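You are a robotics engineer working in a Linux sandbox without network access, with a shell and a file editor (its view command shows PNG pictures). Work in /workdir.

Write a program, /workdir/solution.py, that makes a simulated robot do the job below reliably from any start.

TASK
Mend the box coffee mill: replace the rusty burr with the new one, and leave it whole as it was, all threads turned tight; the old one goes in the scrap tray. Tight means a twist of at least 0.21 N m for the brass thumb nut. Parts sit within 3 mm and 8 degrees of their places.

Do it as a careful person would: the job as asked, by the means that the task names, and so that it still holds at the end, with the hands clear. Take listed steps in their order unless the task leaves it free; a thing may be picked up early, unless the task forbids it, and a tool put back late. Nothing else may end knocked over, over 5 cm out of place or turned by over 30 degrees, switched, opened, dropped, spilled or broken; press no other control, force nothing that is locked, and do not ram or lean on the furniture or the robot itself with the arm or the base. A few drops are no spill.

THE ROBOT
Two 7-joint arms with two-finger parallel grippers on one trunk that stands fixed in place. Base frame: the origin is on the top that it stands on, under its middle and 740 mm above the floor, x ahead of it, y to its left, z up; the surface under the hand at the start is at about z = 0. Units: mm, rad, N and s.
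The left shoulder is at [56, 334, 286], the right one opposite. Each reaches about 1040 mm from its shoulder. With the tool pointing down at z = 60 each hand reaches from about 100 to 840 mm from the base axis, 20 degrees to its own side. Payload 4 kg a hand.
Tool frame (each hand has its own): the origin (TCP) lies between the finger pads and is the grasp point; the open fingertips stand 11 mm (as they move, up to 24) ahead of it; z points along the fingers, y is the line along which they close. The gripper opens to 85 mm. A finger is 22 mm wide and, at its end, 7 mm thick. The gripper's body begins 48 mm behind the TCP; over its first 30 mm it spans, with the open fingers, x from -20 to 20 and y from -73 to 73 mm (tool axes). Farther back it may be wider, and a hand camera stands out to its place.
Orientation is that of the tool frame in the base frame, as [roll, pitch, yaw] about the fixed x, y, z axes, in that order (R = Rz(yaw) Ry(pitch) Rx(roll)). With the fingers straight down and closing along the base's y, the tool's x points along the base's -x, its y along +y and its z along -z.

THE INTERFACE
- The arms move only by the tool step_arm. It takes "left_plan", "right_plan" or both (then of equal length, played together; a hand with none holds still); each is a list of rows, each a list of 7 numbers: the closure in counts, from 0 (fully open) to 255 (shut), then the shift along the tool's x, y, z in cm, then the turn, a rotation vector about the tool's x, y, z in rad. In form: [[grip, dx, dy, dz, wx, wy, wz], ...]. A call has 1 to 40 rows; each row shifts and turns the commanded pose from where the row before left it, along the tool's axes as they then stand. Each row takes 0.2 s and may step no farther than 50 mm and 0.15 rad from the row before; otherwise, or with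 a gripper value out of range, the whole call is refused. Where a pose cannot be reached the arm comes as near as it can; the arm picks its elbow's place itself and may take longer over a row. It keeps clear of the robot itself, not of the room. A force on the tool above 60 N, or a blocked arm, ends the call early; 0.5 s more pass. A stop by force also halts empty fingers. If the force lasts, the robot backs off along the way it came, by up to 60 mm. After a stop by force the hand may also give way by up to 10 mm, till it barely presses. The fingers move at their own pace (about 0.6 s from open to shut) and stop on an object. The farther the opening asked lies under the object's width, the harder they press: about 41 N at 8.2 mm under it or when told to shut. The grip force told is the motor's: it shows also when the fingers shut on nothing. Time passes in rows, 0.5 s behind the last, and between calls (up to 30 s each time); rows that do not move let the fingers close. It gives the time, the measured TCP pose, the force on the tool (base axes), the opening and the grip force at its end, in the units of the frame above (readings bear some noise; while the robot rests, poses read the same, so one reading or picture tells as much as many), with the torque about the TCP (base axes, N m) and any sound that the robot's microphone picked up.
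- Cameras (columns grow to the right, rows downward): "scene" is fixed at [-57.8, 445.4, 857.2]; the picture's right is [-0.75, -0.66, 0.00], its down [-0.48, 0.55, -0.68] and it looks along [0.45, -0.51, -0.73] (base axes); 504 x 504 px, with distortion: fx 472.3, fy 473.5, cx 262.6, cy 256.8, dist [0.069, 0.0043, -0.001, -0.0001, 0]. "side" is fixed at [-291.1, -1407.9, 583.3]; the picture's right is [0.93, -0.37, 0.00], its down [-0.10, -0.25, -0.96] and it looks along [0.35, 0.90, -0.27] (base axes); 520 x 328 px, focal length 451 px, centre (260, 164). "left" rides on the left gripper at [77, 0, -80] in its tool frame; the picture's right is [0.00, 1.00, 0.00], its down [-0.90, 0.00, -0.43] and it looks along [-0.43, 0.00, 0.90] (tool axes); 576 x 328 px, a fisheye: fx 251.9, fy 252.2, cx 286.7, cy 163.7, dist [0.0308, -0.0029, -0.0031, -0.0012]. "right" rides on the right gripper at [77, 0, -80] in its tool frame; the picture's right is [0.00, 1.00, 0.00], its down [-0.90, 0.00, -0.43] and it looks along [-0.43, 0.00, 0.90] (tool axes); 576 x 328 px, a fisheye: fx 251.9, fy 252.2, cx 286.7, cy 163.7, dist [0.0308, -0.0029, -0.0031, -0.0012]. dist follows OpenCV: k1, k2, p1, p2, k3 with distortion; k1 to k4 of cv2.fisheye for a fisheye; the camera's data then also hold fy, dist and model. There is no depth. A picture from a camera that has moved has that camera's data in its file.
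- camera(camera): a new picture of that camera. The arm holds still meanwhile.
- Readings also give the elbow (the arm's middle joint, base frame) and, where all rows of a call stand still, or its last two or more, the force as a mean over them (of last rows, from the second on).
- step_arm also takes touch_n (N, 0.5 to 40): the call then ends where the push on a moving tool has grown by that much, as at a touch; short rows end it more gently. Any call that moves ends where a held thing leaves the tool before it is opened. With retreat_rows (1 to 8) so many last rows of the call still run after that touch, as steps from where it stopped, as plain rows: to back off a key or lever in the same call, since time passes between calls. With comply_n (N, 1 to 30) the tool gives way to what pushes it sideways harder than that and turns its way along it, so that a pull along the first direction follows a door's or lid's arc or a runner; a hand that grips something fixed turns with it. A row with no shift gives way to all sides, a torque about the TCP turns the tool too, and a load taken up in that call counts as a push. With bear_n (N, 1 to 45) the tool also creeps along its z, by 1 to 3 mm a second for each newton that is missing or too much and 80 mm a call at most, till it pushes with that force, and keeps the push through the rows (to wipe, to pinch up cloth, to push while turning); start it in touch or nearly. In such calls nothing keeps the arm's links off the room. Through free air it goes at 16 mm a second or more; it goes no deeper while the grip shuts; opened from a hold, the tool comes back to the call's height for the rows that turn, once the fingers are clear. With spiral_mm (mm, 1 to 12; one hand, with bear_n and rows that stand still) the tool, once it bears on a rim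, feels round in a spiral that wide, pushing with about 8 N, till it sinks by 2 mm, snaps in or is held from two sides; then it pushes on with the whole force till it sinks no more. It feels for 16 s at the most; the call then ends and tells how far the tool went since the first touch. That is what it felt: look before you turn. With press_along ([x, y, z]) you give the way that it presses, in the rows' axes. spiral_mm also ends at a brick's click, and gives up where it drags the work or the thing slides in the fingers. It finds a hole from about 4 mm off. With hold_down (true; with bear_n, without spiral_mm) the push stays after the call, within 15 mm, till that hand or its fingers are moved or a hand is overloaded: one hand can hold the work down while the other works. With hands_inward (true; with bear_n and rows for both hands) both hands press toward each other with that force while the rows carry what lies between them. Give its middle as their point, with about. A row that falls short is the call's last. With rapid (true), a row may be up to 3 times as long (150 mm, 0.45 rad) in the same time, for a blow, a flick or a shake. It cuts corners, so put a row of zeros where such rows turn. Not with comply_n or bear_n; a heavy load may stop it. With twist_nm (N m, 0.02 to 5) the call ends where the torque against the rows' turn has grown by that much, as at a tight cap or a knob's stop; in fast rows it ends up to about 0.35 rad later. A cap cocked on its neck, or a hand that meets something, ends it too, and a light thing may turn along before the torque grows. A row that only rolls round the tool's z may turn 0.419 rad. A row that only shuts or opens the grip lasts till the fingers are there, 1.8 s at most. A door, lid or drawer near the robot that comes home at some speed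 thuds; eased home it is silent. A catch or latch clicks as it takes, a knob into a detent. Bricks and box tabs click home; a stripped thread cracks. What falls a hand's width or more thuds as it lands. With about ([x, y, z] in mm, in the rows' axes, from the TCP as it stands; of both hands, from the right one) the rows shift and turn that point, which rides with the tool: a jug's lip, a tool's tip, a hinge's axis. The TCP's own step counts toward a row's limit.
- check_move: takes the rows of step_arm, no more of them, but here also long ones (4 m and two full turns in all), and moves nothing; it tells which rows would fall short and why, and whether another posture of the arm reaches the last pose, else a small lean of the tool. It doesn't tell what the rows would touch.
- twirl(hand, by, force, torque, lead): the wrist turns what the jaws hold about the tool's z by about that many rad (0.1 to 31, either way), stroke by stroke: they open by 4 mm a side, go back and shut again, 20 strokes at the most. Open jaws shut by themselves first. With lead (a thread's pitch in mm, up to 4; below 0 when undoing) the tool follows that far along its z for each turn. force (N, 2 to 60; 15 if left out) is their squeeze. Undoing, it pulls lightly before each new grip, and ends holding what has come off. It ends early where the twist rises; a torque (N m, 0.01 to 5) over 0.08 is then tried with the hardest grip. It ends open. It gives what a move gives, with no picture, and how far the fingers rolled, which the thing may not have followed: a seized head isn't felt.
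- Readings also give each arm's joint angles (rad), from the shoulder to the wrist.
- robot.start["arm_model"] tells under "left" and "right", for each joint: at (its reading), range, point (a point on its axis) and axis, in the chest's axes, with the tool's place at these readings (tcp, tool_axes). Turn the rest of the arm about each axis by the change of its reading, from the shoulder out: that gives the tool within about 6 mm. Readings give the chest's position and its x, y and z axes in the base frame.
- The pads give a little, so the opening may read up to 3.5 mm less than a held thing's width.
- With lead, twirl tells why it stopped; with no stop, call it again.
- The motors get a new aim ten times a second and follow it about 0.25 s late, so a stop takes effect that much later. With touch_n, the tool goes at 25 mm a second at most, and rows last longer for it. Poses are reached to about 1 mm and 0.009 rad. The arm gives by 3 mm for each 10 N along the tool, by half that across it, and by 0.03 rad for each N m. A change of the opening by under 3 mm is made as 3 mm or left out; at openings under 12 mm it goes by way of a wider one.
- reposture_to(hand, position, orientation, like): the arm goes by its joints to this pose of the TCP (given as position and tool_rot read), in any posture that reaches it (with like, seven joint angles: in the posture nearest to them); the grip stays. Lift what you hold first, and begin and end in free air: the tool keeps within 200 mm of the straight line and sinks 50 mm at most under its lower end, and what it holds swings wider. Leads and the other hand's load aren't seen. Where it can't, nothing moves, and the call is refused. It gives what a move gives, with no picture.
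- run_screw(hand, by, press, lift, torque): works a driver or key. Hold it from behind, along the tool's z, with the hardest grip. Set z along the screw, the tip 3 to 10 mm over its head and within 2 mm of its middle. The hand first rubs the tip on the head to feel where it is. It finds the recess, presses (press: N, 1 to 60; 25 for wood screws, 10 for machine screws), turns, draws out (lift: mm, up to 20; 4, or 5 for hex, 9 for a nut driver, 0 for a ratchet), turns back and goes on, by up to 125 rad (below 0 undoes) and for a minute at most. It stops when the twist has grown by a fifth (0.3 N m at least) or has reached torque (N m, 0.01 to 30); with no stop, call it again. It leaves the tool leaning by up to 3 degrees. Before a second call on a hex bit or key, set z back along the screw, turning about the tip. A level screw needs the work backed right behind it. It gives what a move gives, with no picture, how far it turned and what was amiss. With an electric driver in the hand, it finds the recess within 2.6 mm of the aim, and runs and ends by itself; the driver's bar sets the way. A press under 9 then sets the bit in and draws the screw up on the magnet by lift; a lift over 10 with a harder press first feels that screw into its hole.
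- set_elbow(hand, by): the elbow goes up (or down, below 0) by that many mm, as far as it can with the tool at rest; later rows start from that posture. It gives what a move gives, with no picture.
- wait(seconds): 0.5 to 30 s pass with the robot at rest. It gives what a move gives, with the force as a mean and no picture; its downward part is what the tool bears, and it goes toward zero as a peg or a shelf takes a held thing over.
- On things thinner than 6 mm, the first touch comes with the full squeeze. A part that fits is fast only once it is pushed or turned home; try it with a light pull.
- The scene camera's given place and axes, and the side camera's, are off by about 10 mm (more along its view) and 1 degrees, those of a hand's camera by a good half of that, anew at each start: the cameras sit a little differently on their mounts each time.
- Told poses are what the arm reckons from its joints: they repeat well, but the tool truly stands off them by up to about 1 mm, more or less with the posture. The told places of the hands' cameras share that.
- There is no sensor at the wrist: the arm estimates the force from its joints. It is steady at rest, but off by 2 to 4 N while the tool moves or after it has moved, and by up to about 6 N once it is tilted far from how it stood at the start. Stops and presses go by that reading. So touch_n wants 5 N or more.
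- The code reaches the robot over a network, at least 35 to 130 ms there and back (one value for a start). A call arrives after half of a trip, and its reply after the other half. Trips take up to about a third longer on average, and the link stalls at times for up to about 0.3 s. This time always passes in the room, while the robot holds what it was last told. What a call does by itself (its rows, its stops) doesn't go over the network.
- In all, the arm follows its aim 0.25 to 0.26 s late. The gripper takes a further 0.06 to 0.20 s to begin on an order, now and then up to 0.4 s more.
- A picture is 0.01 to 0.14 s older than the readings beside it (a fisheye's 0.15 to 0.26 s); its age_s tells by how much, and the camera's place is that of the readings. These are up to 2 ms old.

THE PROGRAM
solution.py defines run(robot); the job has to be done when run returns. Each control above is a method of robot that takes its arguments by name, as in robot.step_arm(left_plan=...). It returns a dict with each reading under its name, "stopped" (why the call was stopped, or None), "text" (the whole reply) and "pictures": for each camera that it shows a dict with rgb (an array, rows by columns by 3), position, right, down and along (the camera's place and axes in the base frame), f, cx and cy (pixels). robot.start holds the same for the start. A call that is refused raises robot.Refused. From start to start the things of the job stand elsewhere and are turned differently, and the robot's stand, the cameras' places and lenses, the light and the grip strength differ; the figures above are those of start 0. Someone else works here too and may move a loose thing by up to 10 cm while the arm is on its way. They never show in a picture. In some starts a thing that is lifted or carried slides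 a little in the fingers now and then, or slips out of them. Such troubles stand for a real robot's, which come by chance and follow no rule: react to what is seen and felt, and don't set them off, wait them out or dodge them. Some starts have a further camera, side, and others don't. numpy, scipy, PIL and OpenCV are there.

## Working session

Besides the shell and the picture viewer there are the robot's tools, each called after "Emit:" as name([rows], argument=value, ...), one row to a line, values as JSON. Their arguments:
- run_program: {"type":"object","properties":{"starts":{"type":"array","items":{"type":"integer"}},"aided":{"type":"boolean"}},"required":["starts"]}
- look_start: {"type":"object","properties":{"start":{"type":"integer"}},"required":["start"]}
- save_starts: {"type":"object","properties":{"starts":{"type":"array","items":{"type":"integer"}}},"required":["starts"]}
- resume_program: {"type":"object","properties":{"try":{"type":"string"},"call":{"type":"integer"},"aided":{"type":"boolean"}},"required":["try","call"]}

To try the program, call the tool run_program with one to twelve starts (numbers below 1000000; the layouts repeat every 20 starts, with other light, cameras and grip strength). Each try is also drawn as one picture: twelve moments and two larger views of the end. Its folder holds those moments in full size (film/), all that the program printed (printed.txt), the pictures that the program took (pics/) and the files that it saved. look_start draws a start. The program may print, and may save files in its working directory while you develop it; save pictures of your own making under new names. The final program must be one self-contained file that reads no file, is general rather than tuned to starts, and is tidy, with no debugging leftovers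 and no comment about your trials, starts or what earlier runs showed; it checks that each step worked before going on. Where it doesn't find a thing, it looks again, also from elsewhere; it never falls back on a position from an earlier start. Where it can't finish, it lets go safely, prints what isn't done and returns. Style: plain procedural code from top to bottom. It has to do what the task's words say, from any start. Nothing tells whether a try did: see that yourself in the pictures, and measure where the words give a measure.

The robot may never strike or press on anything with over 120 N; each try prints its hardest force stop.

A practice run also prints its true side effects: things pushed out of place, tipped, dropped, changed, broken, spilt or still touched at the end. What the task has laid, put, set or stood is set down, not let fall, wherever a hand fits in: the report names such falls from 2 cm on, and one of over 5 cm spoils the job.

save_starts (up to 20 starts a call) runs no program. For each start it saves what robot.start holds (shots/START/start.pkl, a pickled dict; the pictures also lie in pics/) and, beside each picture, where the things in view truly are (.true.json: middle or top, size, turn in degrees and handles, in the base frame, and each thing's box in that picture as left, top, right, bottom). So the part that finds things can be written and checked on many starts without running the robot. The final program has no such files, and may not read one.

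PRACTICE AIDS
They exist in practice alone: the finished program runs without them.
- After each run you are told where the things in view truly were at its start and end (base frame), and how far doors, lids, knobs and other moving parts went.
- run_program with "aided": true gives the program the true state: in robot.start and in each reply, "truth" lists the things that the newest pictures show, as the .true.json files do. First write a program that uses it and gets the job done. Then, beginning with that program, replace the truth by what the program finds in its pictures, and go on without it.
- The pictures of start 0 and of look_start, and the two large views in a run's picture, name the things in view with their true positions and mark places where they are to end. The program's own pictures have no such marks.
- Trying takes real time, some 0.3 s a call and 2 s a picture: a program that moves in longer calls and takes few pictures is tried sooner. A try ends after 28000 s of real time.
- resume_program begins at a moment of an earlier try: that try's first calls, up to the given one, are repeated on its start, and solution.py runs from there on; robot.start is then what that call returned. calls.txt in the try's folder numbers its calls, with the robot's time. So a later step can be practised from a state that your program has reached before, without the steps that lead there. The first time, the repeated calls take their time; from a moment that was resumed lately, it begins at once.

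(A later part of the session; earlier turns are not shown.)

```bash
cd /workdir && ls && wc -l src/*.py && cat build.sh && cat src/p1_shapes.py src/p2_pictures.py
```

```text
build.sh
crops.py
dump.py
e.py
mont.py
pics
runs
shots
solution.py
src
start0
t1.py
t2.py
t3.py
t4.py
tab.py
vlib.py
xlib.py
   239 src/aided.py
  1231 src/main.py
   172 src/p1_shapes.py
   178 src/p2_pictures.py
   185 src/p3_arm.py
   238 src/p4_find.py
   458 src/p5_job.py
    67 src/tail.py
  2768 total
#!/bin/bash
cd /workdir/src; cat p1_shapes.py p2_pictures.py p3_arm.py p4_find.py p5_job.py > main.py
if [ "$1" = final ]; then cp main.py ../solution.py; else cat main.py tail.py $1 > ../solution.py; fi
python -m pyflakes main.py 2>/dev/null; python -c "import ast;ast.parse(open('../solution.py').read())"; wc -l ../solution.py
"""Replace the rusty burr of the box coffee mill, with the right arm and its hand camera.

Lengths are in mm, angles in degrees unless they say otherwise. A pose is (position, rotation matrix).
Each thing has a small solid model, which is matched to the edges in the pictures and keeps the hand off it.
"""
import cv2
import numpy as np
from scipy.optimize import least_squares
from scipy.spatial.transform import Rotation

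UP = np.array([0.0, 0.0, 1.0])
BOARD_TOP = 8.0
TRAY_FLOOR = 12.0
SHAFT_TOP = 160.0

S = {}  # what the program knows as it goes


# ---------------------------------------------------------------- shapes

def turn(axis, degrees):
    return Rotation.from_euler(axis, degrees, degrees=True).as_matrix()


def heading(direction):
    return np.degrees(np.arctan2(direction[1], direction[0]))


def tilt_of(pose):
    return np.degrees(np.arccos(np.clip(pose[1][2, 2], -1, 1)))


def wrap(angle, period=360.0):
    return (angle + period / 2) % period - period / 2


def apart(a, b):
    return np.hypot(a[0] - b[0], a[1] - b[1])


def at_height(point, z):
    return np.array([point[0], point[1], z], float)


def placed(pose, points):
    return points @ pose[1].T + pose[0]


def lathe(profile, x=0.0):
    """A solid of revolution about an upright axis at x, from its closed outline of (radius, height)."""
    profile = np.array(profile, float)
    outline = np.where(profile[:, :1] == 0, profile - [30, 0], profile)
    mask = np.zeros((int(profile[:, 1].max() + 70) * 4, int(profile[:, 0].max() + 70) * 4), np.uint8)
    cv2.fillPoly(mask, [np.round((outline + 30) * 4).astype(np.int32)], 1)
    depth = cv2.distanceTransform(1 - mask, cv2.DIST_L2, 5) - cv2.distanceTransform(mask, cv2.DIST_L2, 5)
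    return {'profile': profile, 'depth': depth / 4, 'pose': (np.array([x, 0, 0]), np.eye(3))}


def block(xs, ys, zs, yaw=0.0):
    low, high = np.array([xs, ys, zs], float).T
    return {'half': abs(high - low) / 2, 'pose': (turn('z', yaw) @ (low + high) / 2, turn('z', yaw))}


BURR = [lathe([(4.5, 0), (17.6, 0), (11.2, 24), (4.7, 24)])]
SHAPES = {
    'mill': [block((-62, 62), (-62, 62), (0, 8)), block((-50, 50), (-50, 50), (8, 56)),
             lathe([(0, 56), (36, 56), (36, 58), (0, 58)]), lathe([(0, 58), (3.9, 58), (3.9, 152), (0, 152)])],
    'tray': [block((-55, 55), (side * 42, side * 44.5), (0, 23.5)) for side in (-1, 1)]
            + [block((side * 52, side * 55), (-42, 42), (0, 23.5)) for side in (-1, 1)],
    'old burr': BURR,
    'new burr': BURR,
    'ring': [lathe([(21, 0), (28, 0), (28, 26), (12.2, 26)])],
    'hopper': [lathe([(25.2, 0), (28, 0), (33.5, 8), (37.2, 18), (39.3, 28), (40, 36),
                      (36.8, 36), (36.2, 28), (34, 18), (30.3, 8)]),
               lathe([(5, 0), (9.4, 0), (9.4, 10), (5, 10)])]
              + [block((9.4, 25), (-1.6, 1.6), (0, 3), yaw) for yaw in (0, 120, 240)],
    'sleeve': [lathe([(4.6, 0), (10, 0), (10, 32), (4.6, 32)])],
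    'crank': [lathe([(4.3, 0), (11, 0), (11, 14), (4.3, 14)]), lathe([(0, 0), (12, 0), (12, 18), (0, 18)], -33),
              block((9, 70), (-6, 6), (1, 5)), block((-23, -9), (-6, 6), (1, 5)),
              lathe([(0, 5), (6.5, 5), (10.3, 25.5), (6.2, 30), (0, 30)], 63.7)],
    'nut': [lathe([(4.5, 0), (13.6, 0), (13.6, 17.3), (0, 17.3), (0, 14), (4.5, 14)])],
}


def distance(shape, pose, points):
    """How far the points lie outside the shape at this pose; below 0 inside."""
    points, nearest = (points - pose[0]) @ pose[1], np.inf
    for solid in shape:
        local = (points - solid['pose'][0]) @ solid['pose'][1]
        if 'half' in solid:
            over = abs(local) - solid['half']
            gap = np.linalg.norm(np.maximum(over, 0), axis=-1) + np.minimum(over.max(axis=-1), 0)
        else:
            rows, columns = solid['depth'].shape
            row = np.clip((local[..., 2] + 30) * 4 + 0.5, 0, rows - 1).astype(int)
            column = np.minimum((np.hypot(local[..., 0], local[..., 1]) + 30) * 4 + 0.5, columns - 1).astype(int)
            gap = solid['depth'][row, column]
        nearest = np.minimum(nearest, gap)
    return nearest


def line(start, end, spacing):
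    length = np.linalg.norm(end - start)
    count = max(1, int(length / spacing))
    points = start + np.outer((np.arange(count) + 0.5) / count, end - start)
    return np.hstack([points, np.tile((end - start) / length, (count, 1))])


def lathe_edges(profile, eye, spacing):
    """The sharp circles of a solid of revolution and its outline as seen from the eye."""
    edges = []
    for before, (r, z), after in zip(np.roll(profile, 1, axis=0), profile, np.roll(profile, -1, axis=0)):
        if r == 0:
            continue
        back, on = [r, z] - before, after - [r, z]
        a = np.linspace(0, 2 * np.pi, max(12, int(2 * np.pi * r / spacing)), endpoint=False)
        circle = np.stack([r * np.cos(a), r * np.sin(a), z + 0 * a, -np.sin(a), np.cos(a), 0 * a], axis=1)
        outward = eye[0] * np.cos(a) + eye[1] * np.sin(a) - r
        facing = [side[1] * outward - side[0] * (eye[2] - z) for side in (back, on)]
        sharp = back @ on < 0.8 * np.linalg.norm(back) * np.linalg.norm(on)
        edges.append(circle[sharp | (facing[0] * facing[1] < 0)])
        cosine = (r + on[0] / on[1] * (eye[2] - z)) / (np.hypot(eye[0], eye[1]) + 1e-6) if abs(on[1]) > 3 else 1
        for side in (-1, 1) if abs(cosine) < 1 else ():
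            out = turn('z', heading(eye) + side * np.degrees(np.arccos(cosine)))[:, 0]
            edges.append(line(r * out + z * UP, after[0] * out + after[1] * UP, spacing))
    return edges


def all_edges(shape, eye=1000 * UP, spacing=4.0):
    """Points along a shape's edges and their directions, in its own frame."""
    points, directions = [], []
    for solid in shape:
        if 'half' in solid:
            edges = [line(solid['half'] * np.roll([-1, a, b], axis), solid['half'] * np.roll([1, a, b], axis), spacing)
                     for axis in range(3) for a in (-1, 1) for b in (-1, 1)]
        else:
            edges = lathe_edges(solid['profile'], (eye - solid['pose'][0]) @ solid['pose'][1], spacing)
        edges = np.vstack(edges)
        points.append(placed(solid['pose'], edges[:, :3]))
        directions.append(edges[:, 3:] @ solid['pose'][1].T)
    return np.vstack(points), np.vstack(directions)


def visible_edges(shape, pose, eye, others=(), spacing=2.0):
    """Those edges that neither the thing itself nor the others, given as (shape, pose), hide from the eye."""
    points, directions = all_edges(shape, (eye - pose[0]) @ pose[1], spacing)
    starts = placed(pose, points)
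    rays = (eye - starts) / np.linalg.norm(eye - starts, axis=1, keepdims=True)
    free = np.ones(len(points), bool)
    for steps in np.split(np.r_[np.arange(0.0, 6, 0.5), np.arange(6, 60, 1.5), np.arange(60, 160, 3)], [4, 20]):
        for other, place in [(shape, pose), *others]:
            probes = starts[free, None] + steps[:, None] * rays[free, None]
            free[free] = distance(other, place, probes).min(axis=1) > -0.45
    return points[free], directions[free]


def fingertip(opening):
    """How far the fingertips stand ahead of the TCP."""
    return np.sqrt(57 ** 2 - (opening / 2 - 6) ** 2) - 33


def finger_shape(opening):
    """The fingers and their links at this opening, in the tool frame."""
    tip, inner = fingertip(opening), opening / 2
    return [block(xs, (side * ys[0], side * ys[1]), zs) for side in (-1, 1) for xs, ys, zs in (
        ((-11, 11), (inner, inner + 7.5), (tip - 38, tip)),
        ((-8, 8), (inner + 7, inner + 15), (tip - 38, tip - 8)),
        ((-19, 19), (inner, inner + 34), (tip - 72, tip - 38)))]


HAND_BODY = [block((-20, 20), (-65, 65), (-80, -48)), block((-38, 38), (-55, 55), (-150, -80)),
             block((40, 100), (-22, 22), (-120, -65)), block((-48, 48), (-48, 48), (-350, -150))]


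# ---------------------------------------------------------------- pictures

def mounted(view, mount):
    """The camera's true place and axes: the told ones, corrected by a shift and a turn (rad) of its mount."""
    return view['position'] + view['axes'] @ mount[:3], view['axes'] @ Rotation.from_rotvec(mount[3:]).as_matrix()


def eye_of(view):
    return mounted(view, S['mount'])[0]


def project(view, points, mount=None):
    eye, axes = mounted(view, S['mount'] if mount is None else mount)
    local = (points - eye) @ axes
    aside = np.hypot(local[..., 0], local[..., 1]) + 1e-9
    angle = np.minimum(np.arctan2(aside, local[..., 2]), 1.4)
    radius = angle * np.polyval([*view['dist'][::-1], 1], angle * angle)
    return local[..., :2] * (radius / aside)[..., None] * view['focal'] + view['centre']


def unproject(view, pixels, z):
    """The points at height z that these pixels show."""
    eye, axes = mounted(view, S['mount'])
    flat = (pixels - view['centre']) / view['focal']
    radius = angle = np.linalg.norm(flat, axis=-1, keepdims=True) + 1e-9
    for _ in range(4):
        angle = radius / np.polyval([*view['dist'][::-1], 1], angle * angle)
    rays = np.concatenate([flat / radius * np.sin(angle), np.cos(angle)], axis=-1) @ axes.T
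    return eye + rays * (z - eye[2]) / np.minimum(rays[..., 2:], -0.05)


def sample(image, pixels):
    flat = pixels.reshape(-1, 2).astype(np.float32)
    padded = np.vstack([flat, np.zeros((-len(flat) % 1000, 2), np.float32)]).reshape(-1, 1000, 2)
    values = cv2.remap(image, padded, None, cv2.INTER_LINEAR, borderValue=0)
    return values.reshape(-1, *image.shape[2:])[:len(flat)].reshape(pixels.shape[:-1] + image.shape[2:])


def covered(view, shape, pose, margin):
    """The pixels that a shape covers, with a margin of so many pixels."""
    mask = np.zeros(view['pixels'].shape[:2], np.uint8)
    for solid in shape:
        corners = project(view, placed(pose, all_edges([solid])[0]))
        cv2.fillConvexPoly(mask, cv2.convexHull(corners.round().astype(np.int32)), 1)
    return cv2.dilate(mask, np.ones((2 * margin + 1, 2 * margin + 1), np.uint8)) > 0


def edge_field(colours, blur):
    """Per pixel the colour gradient's doubled angle, as two numbers, and its square."""
    smooth = cv2.GaussianBlur(colours, (0, 0), blur)
    gx, gy = (cv2.Scharr(smooth, -1, *order, scale=blur / 32) for order in ((1, 0), (0, 1)))
    return np.dstack([(gx * gx - gy * gy).sum(axis=2), (2 * gx * gy).sum(axis=2), (gx * gx + gy * gy).sum(axis=2)])


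def make_view(picture, tool, opening):
    """A picture with its camera, the pixels that the fingers leave clear, its tints beside the board's, its edges."""
    rgb = picture['rgb'].astype(np.float32)
    view = {'position': np.array(picture['position']), 'dist': list(picture['dist']),
            'axes': Rotation.from_matrix(np.array([picture[k] for k in ('right', 'down', 'along')]).T).as_matrix(),
            'focal': np.array([picture['f'], picture['fy']]), 'centre': np.array([picture['cx'], picture['cy']]),
            'pixels': np.dstack(np.meshgrid(np.arange(rgb.shape[1]), np.arange(rgb.shape[0])))}
    lit = np.linalg.norm((view['pixels'] - view['centre']) / view['focal'], axis=2) < 1.1
    fingers = covered(view, finger_shape(opening), tool, 3 if S['mount'].any() else 20)
    view['clear'] = (lit & ~fingers).astype(np.float32)
    smooth = cv2.GaussianBlur(rgb, (0, 0), 1.0) + 6
    greenish = (smooth[..., 1] > 1.15 * smooth[..., 0]) & (smooth[..., 1] > 1.05 * smooth[..., 2])
    board = np.median(smooth[greenish], axis=0) if greenish.any() else np.array([90.0, 140, 100], np.float32)
    tint = np.log(smooth / board)
    view['redness'], view['blueness'] = tint[..., 0] - tint[..., 1], tint[..., 2] - tint[..., 1]
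    view['light'] = tint[..., 1]
    view['green'] = (np.hypot(view['redness'], view['blueness']) < 0.22) & (view['light'] > -1.0)
    colours = np.log(rgb + 0.15 * board[1])
    colours -= 0.5 * colours.mean(axis=2, keepdims=True)
    view['fine'], view['coarse'] = edge_field(colours, 0.9), edge_field(colours, 2.0)
    return view


# ---------------------------------------------------------------- matching models to pictures

FAINT = 0.022 ** 2


def normals(view, points, directions):
    along = project(view, points + 0.2 * directions) - project(view, points - 0.2 * directions)
    return along[:, ::-1] * [1, -1] / (np.linalg.norm(along, axis=1, keepdims=True) + 1e-9)


def across(field, normal):
    """How much more the colours change along the normal than across it."""
    nx, ny = normal[..., 0], normal[..., 1]
    return field[..., 0] * (nx * nx - ny * ny) + field[..., 1] * 2 * nx * ny


def match(view, points, directions, shifts=np.zeros((1, 3)), scale='fine'):
    """For each shift of the edge points, the share of them that lie on a like edge of the picture."""
    pixels = project(view, points + shifts[:, None])
    field, clear = sample(view[scale], pixels), sample(view['clear'], pixels)
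    agreement = across(field, normals(view, points, directions)) / (field[..., 2] + FAINT)
    return (agreement * clear).sum(axis=1) / np.maximum(clear.sum(axis=1), 0.5 * len(points) + 1)


def snap(view, points, directions, reach):
    """For each edge point the nearby picture edge: its pixel, its normal and a weight."""
    pixels, normal = project(view, points), normals(view, points, directions)
    steps = np.arange(-reach - 0.5, reach + 0.6, 0.5)
    probes = pixels[:, None] + steps[:, None] * normal[:, None]
    strength = np.sqrt(np.maximum(across(sample(view['fine'], probes), normal[:, None]), 0))
    left, middle, right = strength[:, :-2], strength[:, 1:-1], strength[:, 2:]
    quality = (middle > left) * (middle >= right) * middle ** 2 / (middle ** 2 + 2 * FAINT)
    best = np.arange(len(points)), (quality / (1 + (steps[1:-1] / reach) ** 2)).argmax(axis=1)
    offset = steps[1:-1][best[1]] + 0.25 * (right - left)[best] / np.maximum((2 * middle - left - right)[best], 1e-6)
    weight = quality[best] * (sample(view['clear'], probes).min(axis=1) > 0.5)
    return pixels + np.clip(offset, -reach, reach)[:, None] * normal, normal, weight


def shifted(pose, change):
    """The pose moved by three lengths and turned about its own origin by three angles, along the base's axes."""
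    return pose[0] + change[:3], Rotation.from_rotvec(np.radians(change[3:])).as_matrix() @ pose[1]


def refine(views, shape, pose, freedom, others=(), reaches=(3.0, 2.0, 1.5), hints=None):
    """Fit a pose to the views. Each row of freedom is a change of the pose that is about likely.

    Hints are the poses at which the single views seem to show the thing; with them the camera's mount is fitted too.
    """
    freedom, start, told = np.array(freedom, float), pose, S['mount']
    amounts = np.zeros(len(freedom) + (6 if hints else 0))

    def unpack(values):
        mount = told + values[-6:] * [5, 5, 5, 0.01, 0.01, 0.01] if hints else told
        return shifted(start, values[:len(freedom)] @ freedom), mount

    def misses(values):
        now, mount = unpack(values)
        gaps = np.concatenate([weight * ((project(view, placed(now, points), mount) - pixels) * normal).sum(axis=1)
                               for view, (points, _), (pixels, normal, weight) in zip(views, edges, found)])
        return np.concatenate([gaps / (1 + (3 * gaps / reach) ** 2) ** 0.25, values])

    edges = [visible_edges(shape, pose, eye_of(view), others) for view in views]
    if min(len(points) for points, _ in edges) < 8:
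        return pose
    seeming = hints or [pose] * len(views)
    for reach in reaches:
        found = [snap(view, placed(seen, points), directions @ seen[1].T, reach)
                 for view, seen, (points, directions) in zip(views, seeming, edges)]
        amounts = least_squares(misses, amounts, max_nfev=15, ftol=1e-4).x
        pose, S['mount'] = unpack(amounts)
        seeming = [pose] * len(views)
    return pose


def likeness(view, shape, pose, others=()):
    points, directions = visible_edges(shape, pose, eye_of(view), others)
    return match(view, placed(pose, points), directions @ pose[1].T)[0] if len(points) >= 8 else 0.0


SLIDING = np.diag([3.0, 3, 0.3, 0.1, 0.1, 5])


def search(view, shape, pose, radius, yaws=(0,), others=()):
    """The likeness and pose of the best match within a level radius of a pose, turned by any of the yaws."""
    step = np.linalg.norm(eye_of(view) - pose[0]) / 120
    ticks = np.arange(-(radius // step), radius // step + 1) * step
    shifts = np.array([[x, y, 0] for x in ticks for y in ticks if np.hypot(x, y) <= radius])
    tries = []
    for yaw in yaws:
        turned = pose[0], turn('z', yaw) @ pose[1]
        points, directions = visible_edges(shape, turned, eye_of(view), others, 2.5 * step)
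        if len(points) >= 8:
            scores = match(view, placed(turned, points), directions @ turned[1].T, shifts, 'coarse')
            tries.append((scores.max(), pose[0] + shifts[scores.argmax()], turned[1]))
    best = 0.0, pose
    for _, *rough in sorted(tries, key=lambda entry: -entry[0])[:3]:
        fitted = refine([view], shape, rough, SLIDING, others, (4.0, 3.0, 2.0, 1.5))
        best = max(best, (likeness(view, shape, fitted, others), fitted), key=lambda entry: entry[0])
    return best
```

```bash
cd /workdir && cat src/p3_arm.py src/p4_find.py
```

```text
# ---------------------------------------------------------------- the arm

SHOULDER = np.array([60.0, -335.0, 286.0])
STILL = [0.0] * 6


class Slipped(Exception):
    """The held part has left the fingers."""


class Stuck(Exception):
    """The job cannot go on."""


def tool_axes(yaw, lean):
    """Fingers down, turned by yaw about the vertical and leaning so that the camera comes over them."""
    return turn('z', yaw) @ np.diag([-1.0, 1, -1]) @ turn('y', lean)


def tool_pose(hand='right'):
    return np.array(S['read'][hand + '_position']), Rotation.from_euler('xyz', S['read'][hand + '_tool_rot']).as_matrix()


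def held_pose(tool=None):
    position, axes = tool or tool_pose()
    return position + axes @ S['grasp'][0], axes @ S['grasp'][1]


def send(rows, **options):
    """Play rows and keep track of the commanded pose. Tells whether they ran to their end."""
    closure = int(np.clip(round((85.2 - S['opening']) * 3), 0, 255))
    plan = [[closure, *map(float, row)] for row in rows]
    reply = S['read'] = S['robot'].step_arm(right_plan=plan, **options)
    (position, axes), swing = S['aim'], 0.0
    for row in rows:
        turned = axes @ Rotation.from_rotvec(row[3:]).as_matrix()
        swing += wrap(heading(turned[:, 1]) - heading(axes[:, 1]))
        position, axes = position + axes @ row[:3] * 10, turned
    whole = not reply['stopped'] and 'out of reach' not in reply['text']
    if whole and 'bear_n' not in options:
        S['aim'] = position, axes
    else:
        S['aim'], S['fixes'] = tool_pose(), 0
    midway = S['yaw'] + swing / 2
    S['yaw'] = midway + wrap(heading(S['aim'][1][:, 1]) - 90 - midway)
    S['lean'] = np.degrees(np.arctan2(S['aim'][1][2, 0], -S['aim'][1][2, 2]))
    if S['held'] and reply['right_width'] < S['held_width'] - 3:
        S['at'][S['held']], S['held'] = held_pose(), None
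        raise Slipped()
    return whole


def trim_aim():
    """In free air, average the measured poses into the reckoned commanded one, which drifts at each stop."""
    (position, axes), (measured, measured_axes) = S['aim'], tool_pose()
    S['fixes'] += 1
    gain = 1.0 if np.linalg.norm(measured - position) > 2 else max(1 / (S['fixes'] + 0.5), 0.2)
    twist = Rotation.from_matrix(axes.T @ measured_axes).as_rotvec()
    S['aim'] = position + gain * (measured - position), axes @ Rotation.from_rotvec(gain * twist).as_matrix()


def stations(start, goal, pace):
    """The (position, yaw, lean) after each row of a straight move at so many mm a row."""
    count = int(max(np.linalg.norm(goal[0] - start[0]) / pace, np.hypot(goal[1] - start[1], goal[2] - start[2]) / 7.5)) + 1
    return [[a + (b - a) * (i + 1) / count for a, b in zip(start, goal)] for i in range(count)]


def move(*legs, **options):
    """Go along legs of (position, yaw, lean, mm a row) and come to rest. Tells whether it got there."""
    (position, axes), rows = S['aim'], []
    start = position, S['yaw'], S['lean']
    for *goal, pace in legs:
        for point, yaw, lean in stations(start, goal, pace):
            turned = tool_axes(yaw, lean)
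            rows.append([*axes.T @ (point - position) / 10, *Rotation.from_matrix(axes.T @ turned).as_rotvec()])
            position, axes = point, turned
        start = goal
    rows.append(STILL)
    whole = all(send(rows[i:i + 40], **options) for i in range(0, len(rows), 40))
    if whole and not options:
        trim_aim()
    return whole


def straight(position, pace, **options):
    return move((position, S['yaw'], S['lean'], pace), **options)


def roll(radians, **options):
    count = int(abs(radians) / 0.41) + 1
    return send([[0, 0, 0, 0, 0, radians / count]] * count, **options)


def set_opening(opening):
    S['opening'] = opening
    send([STILL])
    return S['read']['right_width']


def look():
    picture = S['robot'].camera(camera='right')['pictures']['right']
    return make_view(picture, tool_pose(), S['read']['right_width'])


def park_left_arm():
    position, axes = tool_pose('left')
    way = np.array([350.0, 560, 400]) - position
    count = int(np.linalg.norm(way) / 45) + 1
    S['read'] = S['robot'].step_arm(left_plan=[[0, *map(float, axes.T @ way / count / 10), 0, 0, 0]] * count)


# ---------------------------------------------------------------- room to move

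def things(*but):
    return [(SHAPES[name], pose) for name, pose in S['at'].items() if name not in but]


def hand_points(opening):
    grids = []
    for solid in finger_shape(opening) + HAND_BODY:
        ticks = [np.linspace(-half, half, int(half / (6 + solid['half'].min() / 4)) + 2) for half in solid['half']]
        grids.append(placed(solid['pose'], np.stack(np.meshgrid(*ticks), axis=-1).reshape(-1, 3)))
    return np.vstack(grids)


def room(points, *but):
    """How far the points keep from the known things and from whatever stands behind the board."""
    behind = np.maximum(S['far_edge'] + 10 + 0.3 * points[:, 2] - points[:, 0], points[:, 2] - 290).min()
    near = [(shape, pose, points[np.linalg.norm(points - pose[0], axis=1) < 200]) for shape, pose in things(*but)]
    return min([behind] + [distance(*entry).min() for entry in near if len(entry[2])])


def reachable(position, yaw, lean):
    wrist = position - 310 * tool_axes(yaw, lean)[:, 2] - SHOULDER
    return 275 < np.linalg.norm(wrist) < 712


def hand_yaws(position, wanted, step=10.0):
    """The yaws that the wrist can take at a position, a step apart, the nearest to the wanted one first."""
    top = min(heading(position - SHOULDER) - 25, 40)
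    yaws = wanted + step * np.arange(-36, 37)
    return sorted(yaws[(yaws < top) & (yaws > top - 295)], key=lambda yaw: abs(yaw - wanted))


def tool_at(point, yaw, lean, offset):
    """The (position, yaw, lean) of the tool that brings an offset in its own frame to the point."""
    return point - tool_axes(yaw, lean) @ offset, yaw, lean


def best_yaw(point, yaws, lean, offset, opening, *but):
    """The first of the yaws that is in reach and leaves the hand enough room, else the roomiest."""
    points, best = hand_points(opening), (-np.inf, None)
    for yaw in yaws:
        position = tool_at(point, yaw, lean, offset)[0]
        if reachable(position, yaw, lean) and reachable(position + 60 * UP, yaw, lean):
            gap = room(placed((position, tool_axes(yaw, lean)), points), *but)
            best = max(best, (min(gap, 8) - 0.02 * abs(yaw - yaws[0]), yaw), key=lambda entry: entry[0])
            if gap > 8:
                break
    if best[1] is None:
        raise Stuck(f'the place {point[:2].round()} is out of reach')
    return best[1]


def way_is_free(points, start, goal):
    return all(reachable(*station) and room(placed((station[0], tool_axes(*station[1:])), points)) > 9
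               for station in stations(start, goal, 20)[:-1])


def travel(position, yaw, lean):
    """Go up, across at the lowest height that is free and in reach, and down."""
    points = hand_points(max(S['opening'], S['read']['right_width']))
    if S['held']:
        points = np.vstack([points, placed(S['grasp'], all_edges(SHAPES[S['held']], spacing=8)[0])])
    rising, pace = (15, 25) if S['held'] else (35, 40)
    for attempt in range(3):
        lowest = max(S['aim'][0][2], position[2]) + 50 * attempt
        ways = [((at_height(S['aim'][0], z), S['yaw'], S['lean']), (at_height(position, z), yaw, lean))
                for z in (lowest, 130, 170, 220, 270, 320, max(lowest, 220)) if z >= lowest]
        start, goal = next((way for way in ways if way_is_free(points, *way)), ways[-1])
        if move((*start, rising), (*goal, pace), (position, yaw, lean, pace)):
            return
    raise Stuck(f'the way to {position.round()} is barred')


# ---------------------------------------------------------------- finding things

# seat: height of its foot on the mill. width: across the grip. lean, back, up: the tool's lean and the TCP's place
# from the foot; the lean keeps the palm off the shaft. rests: the tilts at which it can lie.
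PARTS = {
    'nut': {'seat': 148, 'width': 28, 'lean': 0, 'back': 0, 'up': 31, 'rests': (0, 90, 180)},
    'crank': {'seat': 134, 'width': 22, 'lean': 0, 'back': 0, 'up': 27.5, 'rests': (0, 90, -90)},
    'sleeve': {'seat': 102, 'width': 20, 'lean': 0, 'back': 0, 'up': 38, 'rests': (0, 90)},
    'hopper': {'seat': 92, 'width': 80, 'lean': 0, 'back': 0, 'up': 31, 'rests': (0, 180)},
    'ring': {'seat': 66, 'width': 56, 'lean': 44, 'back': 4, 'up': 24.5, 'rests': (0, 90, 180)},
    'old burr': {'seat': 66, 'width': 37, 'lean': 44, 'back': 8, 'up': 26.5, 'rests': (0, 105, 180)},
    'new burr': {'seat': 66, 'width': 37, 'lean': 44, 'back': 8, 'up': 26.5, 'rests': (0, 105, 180)},
}
CAMERA = np.array([77.0, 0, -80])
SEEN = 0.45  # the least likeness that counts as having found a thing


def stack_shape():
    """The mill with the round solids of the parts on its shaft."""
    return SHAPES['mill'] + [{**solid, 'pose': ((S['seats'][name] - BOARD_TOP) * UP, np.eye(3))}
                             for name in S['stack'] for solid in SHAPES[name][:2 if name == 'hopper' else 1]]


def in_hand():
    return [(SHAPES[S['held']], held_pose())] if S['held'] else []


def on_board(points, margin):
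    centre, half, axes = S['board']
    return (abs((points[..., :2] - centre) @ axes) < half - margin).all(axis=-1)


def in_tray(point, margin=0):
    return 'tray' in S['at'] and (abs((point - S['at']['tray'][0]) @ S['at']['tray'][1])[:2] < [52 - margin, 42 - margin]).all()


def floor_under(point):
    return TRAY_FLOOR if in_tray(point) else BOARD_TOP if on_board(point, 0) else 0.0


def look_down_on(point, height, wanted=None):
    """A picture from straight above the point, with the camera at about this height."""
    point = at_height(point, height)
    for nearer in (0, 40, 80, 140):
        spot = point + nearer * (at_height(S['middle'], height) - point) / (apart(S['middle'], point) + 1)
        yaws = [yaw for yaw in hand_yaws(spot, S['yaw'] if wanted is None else wanted, 15)
                if reachable(*tool_at(spot, yaw, 25, CAMERA)) and reachable(*tool_at(spot + 60 * UP, yaw, 25, CAMERA))]
        if yaws:
            yaw = best_yaw(spot, yaws, 25, CAMERA, 85)
            S['opening'] = S['opening'] if S['held'] else 85
            travel(*tool_at(spot, yaw, 25, CAMERA))
            break
    return look()


def patches(view, mask, z):
    """The middles of the mask's patches, taken to lie at height z, with their areas; the largest first."""
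    mask = cv2.morphologyEx((mask & (view['clear'] > 0)).astype(np.uint8), cv2.MORPH_OPEN, np.ones((2, 2), np.uint8))
    count, _, stats, middles = cv2.connectedComponentsWithStats(mask)
    points = unproject(view, middles[1:], z)
    areas = stats[1:, cv2.CC_STAT_AREA] * (np.linalg.norm(points - eye_of(view), axis=1) / view['focal'][0]) ** 2
    return [(points[i], areas[i]) for i in np.argsort(-areas) if areas[i] > 60]


def red(view):
    return (view['redness'] > 1.0) & (view['blueness'] > 0.1)


def strangers(view):
    """The places on the board where the picture shows something that the known things don't explain."""
    odd = ~view['green'] & ~red(view) & on_board(unproject(view, view['pixels'], 15), -2)
    odd &= np.linalg.norm(unproject(view, view['pixels'], 15) - eye_of(view), axis=2) < 1.9 * eye_of(view)[2]
    for shape, pose in things() + in_hand():
        odd &= ~covered(view, shape, pose, 4)
    return [point for point, _ in patches(view, odd, 25)]


def find_board(view):
    green = cv2.morphologyEx((view['green'] & (view['clear'] > 0)).astype(np.uint8), cv2.MORPH_OPEN, np.ones((5, 5), np.uint8))
    outlines = cv2.findContours(green, cv2.RETR_EXTERNAL, cv2.CHAIN_APPROX_NONE)[0]
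    if not outlines or max(map(cv2.contourArea, outlines)) < 5000:
        return False
    points = unproject(view, max(outlines, key=cv2.contourArea)[:, 0], BOARD_TOP)[:, :2]
    centre, size, yaw = box = cv2.minAreaRect(points.astype(np.float32))
    S['board'] = np.array(centre), np.array(size) / 2, turn('z', yaw)[:2, :2]
    S['far_edge'] = cv2.boxPoints(box)[:, 0].max()
    return True


def set_mill(pose):
    """Note where the mill stands, and with it the parts on its shaft."""
    before = S['at'].get('mill', pose)
    yaw = heading(before[1][:, 0])
    swing = wrap(heading(pose[1][:, 0]) - yaw, 90)
    S['at']['mill'] = at_height(pose[0], BOARD_TOP), turn('z', yaw + swing)
    for name in S['stack']:
        S['at'][name] = at_height(pose[0], S['seats'][name]), turn('z', swing) @ S['at'].get(name, pose)[1]


def spot_mill(view):
    """Look for the mill all over a picture."""
    for point, area in patches(view, ~view['green'] & ~red(view) & on_board(unproject(view, view['pixels'], 40), 0), 50)[:3]:
        if area > 4000:
            score, pose = search(view, stack_shape(), (at_height(point, BOARD_TOP), np.eye(3)), 55, range(0, 90, 10), in_hand())
            if score > SEEN:
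                set_mill(pose)
                return True
    return False


def spot_tray(view):
    """Look for the tray all over a picture."""
    for point, area in patches(view, red(view) & on_board(unproject(view, view['pixels'], 20), -60), 20)[:2]:
        if area > 2500:
            score, pose = search(view, SHAPES['tray'], (at_height(point, BOARD_TOP), np.eye(3)), 35, range(0, 180, 10), in_hand())
            if score > 0.3:
                S['at']['tray'] = at_height(pose[0], BOARD_TOP), pose[1]
                return True
    return False


def overviews(first):
    """Pictures from high up: over one point, and then along the board."""
    yield look_down_on(first, 420)
    for y, yaw in ((-20, 0), (150, -90), (-200, -90), (0, -180)):
        yield look_down_on(np.array([S['middle'][0], y, 0]), 420, yaw)


def seek(spot, name):
    if not any(spot(view) for view in overviews(S['at'][name][0] if name in S['at'] else S['middle'])):
        raise Stuck(f'the {name} is not to be seen')


def check_mill(view):
    """Bring the mill's pose up to date from a near picture. Tells whether it still stood where it was thought to."""
    before = S['at']['mill']
    score, pose = search(view, stack_shape(), before, 15, (0,), in_hand())
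    if S['held'] and score > 0.25 and apart(pose[0], before[0]) < 3:
        return True
    if score > SEEN:
        set_mill(pose)
    else:
        seek(spot_mill, 'mill')
    return score > SEEN and apart(pose[0], before[0]) < 6


def check_on_shaft(view, name, axes):
    """Measure a part at its seat on the shaft. Gives how far off the middle it sits, or None if it isn't there."""
    middle, mill_axes = S['at']['mill']
    seat = at_height(middle, S['seats'][name]), turn('z', heading(axes[:, 0]))
    others = [(SHAPES[other], S['at'][other]) for other in ('mill', *S['stack']) if other != name]
    yaws = {'crank': range(-180, 180, 8), 'hopper': range(-60, 60, 6)}.get(name, (0,))
    score, pose = search(view, SHAPES[name], seat, 3 if name == 'ring' else 0, yaws, others)
    if score < 0.3 or apart(pose[0], middle) > 6:
        return None
    S['at'][name] = (pose[0] if name == 'ring' else seat[0]), turn('z', heading(pose[1][:, 0]))
    if len(yaws) > 1:
        S['headings'].setdefault(name, heading(pose[1][:, 0]) - heading(mill_axes[:, 0]))
    return apart(pose[0], middle)


def recognise(view, name, guess, radius):
    """The likeness and pose of a loose part near a guessed pose, tried in each way that it can lie."""
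    shape, best = SHAPES[name], (0.0, None)
    points = all_edges(shape)[0]
    others = [entry for entry in things(name) if apart(entry[1][0], guess[0]) < 160]
    for tilt in PARTS[name]['rests']:
        axes = turn('z', heading(guess[1][:, 0])) @ turn('x', tilt)
        pose = at_height(guess[0], floor_under(guess[0]) - (points @ axes.T)[:, 2].min()), axes
        yaws = range(-180, 180, 10) if name == 'crank' or tilt % 180 else range(-60, 60, 6) if name == 'hopper' else (0,)
        score, pose = search(view, shape, pose, radius, yaws, others)
        if room(placed(pose, points), name) > -4:
            best = max(best, (score - (0.04 if tilt else 0), pose), key=lambda entry: entry[0])
        if best[0] > 0.72:
            break
    return best


def hunt(name):
    """Find a part that isn't where it was thought to be: on the shaft, or among the strange things on the board."""
    last, axes = S['at'].pop(name, (S['middle'], np.eye(3)))
    if name in S['stack']:
        S['stack'].remove(name)
    if apart(last, S['at']['mill'][0]) < 25:
        S['opening'] = 85
        travel(at_height(S['at']['mill'][0], 215), -90, 0)
        view = look()
        if check_mill(view) and check_on_shaft(view, name, axes) is not None:
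            S['stack'].append(name)
            return
    tried = []
    for overview in overviews(last):
        for point in sorted(strangers(overview), key=lambda point: apart(point, last))[:4]:
            if all(apart(point, other) > 15 for other in tried):
                tried.append(point)
                score, pose = recognise(look_down_on(point, 190), name, (point, axes), 35)
                if score > SEEN:
                    S['at'][name] = pose
                    return
    raise Stuck(f'the {name} is not to be seen')


def calibrate(views):
    """Look at the mill from several sides and fit the camera's mount, so that all views agree."""
    for shift, yaw, lean in (([0, -80, 245], 0, 0), ([0, -10, 215], -90, 40), ([0, 0, 225], -90, 0), ([0, 0, 215], -180, 0)):
        travel(at_height(S['at']['mill'][0], 0) + shift, yaw, lean)
        views.append(look())
    found = [search(view, stack_shape(), S['at']['mill'], 25) for view in views]
    if min(score for score, _ in found) < SEEN:
        return False
    set_mill(refine(views, stack_shape(), S['at']['mill'], np.diag([10, 10, 0.5, 0.1, 0.1, 5]),
                    reaches=(6, 5, 4, 4, 3, 3, 2, 2, 2, 1.5, 1.5), hints=[pose for _, pose in found]))
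    agreement = min(likeness(view, stack_shape(), S['at']['mill']) for view in views)
    return agreement > SEEN and check_on_shaft(views[-2], 'crank', np.eye(3)) is not None


def survey():
    """Find the board, the mill and its parts, the tray and the new burr."""
    for _ in range(3):
        S['mount'] = np.zeros(6)
        overview = next((view for view in overviews(S['middle']) if find_board(view) and spot_mill(view)), None)
        if overview is None:
            raise Stuck('the mill is not to be seen')
        if calibrate([overview]):
            break
    else:
        raise Stuck('the pictures of the mill do not agree')
    find_board(overview)
    if not spot_tray(overview):
        seek(spot_tray, 'tray')
    found = [recognise(overview, 'new burr', (point, np.eye(3)), 15) for point in strangers(overview)[:6]]
    score, pose = max(found, key=lambda entry: entry[0], default=(0, None))
    if score > 0.3:
        S['at']['new burr'] = pose
    else:
        hunt('new burr')
```

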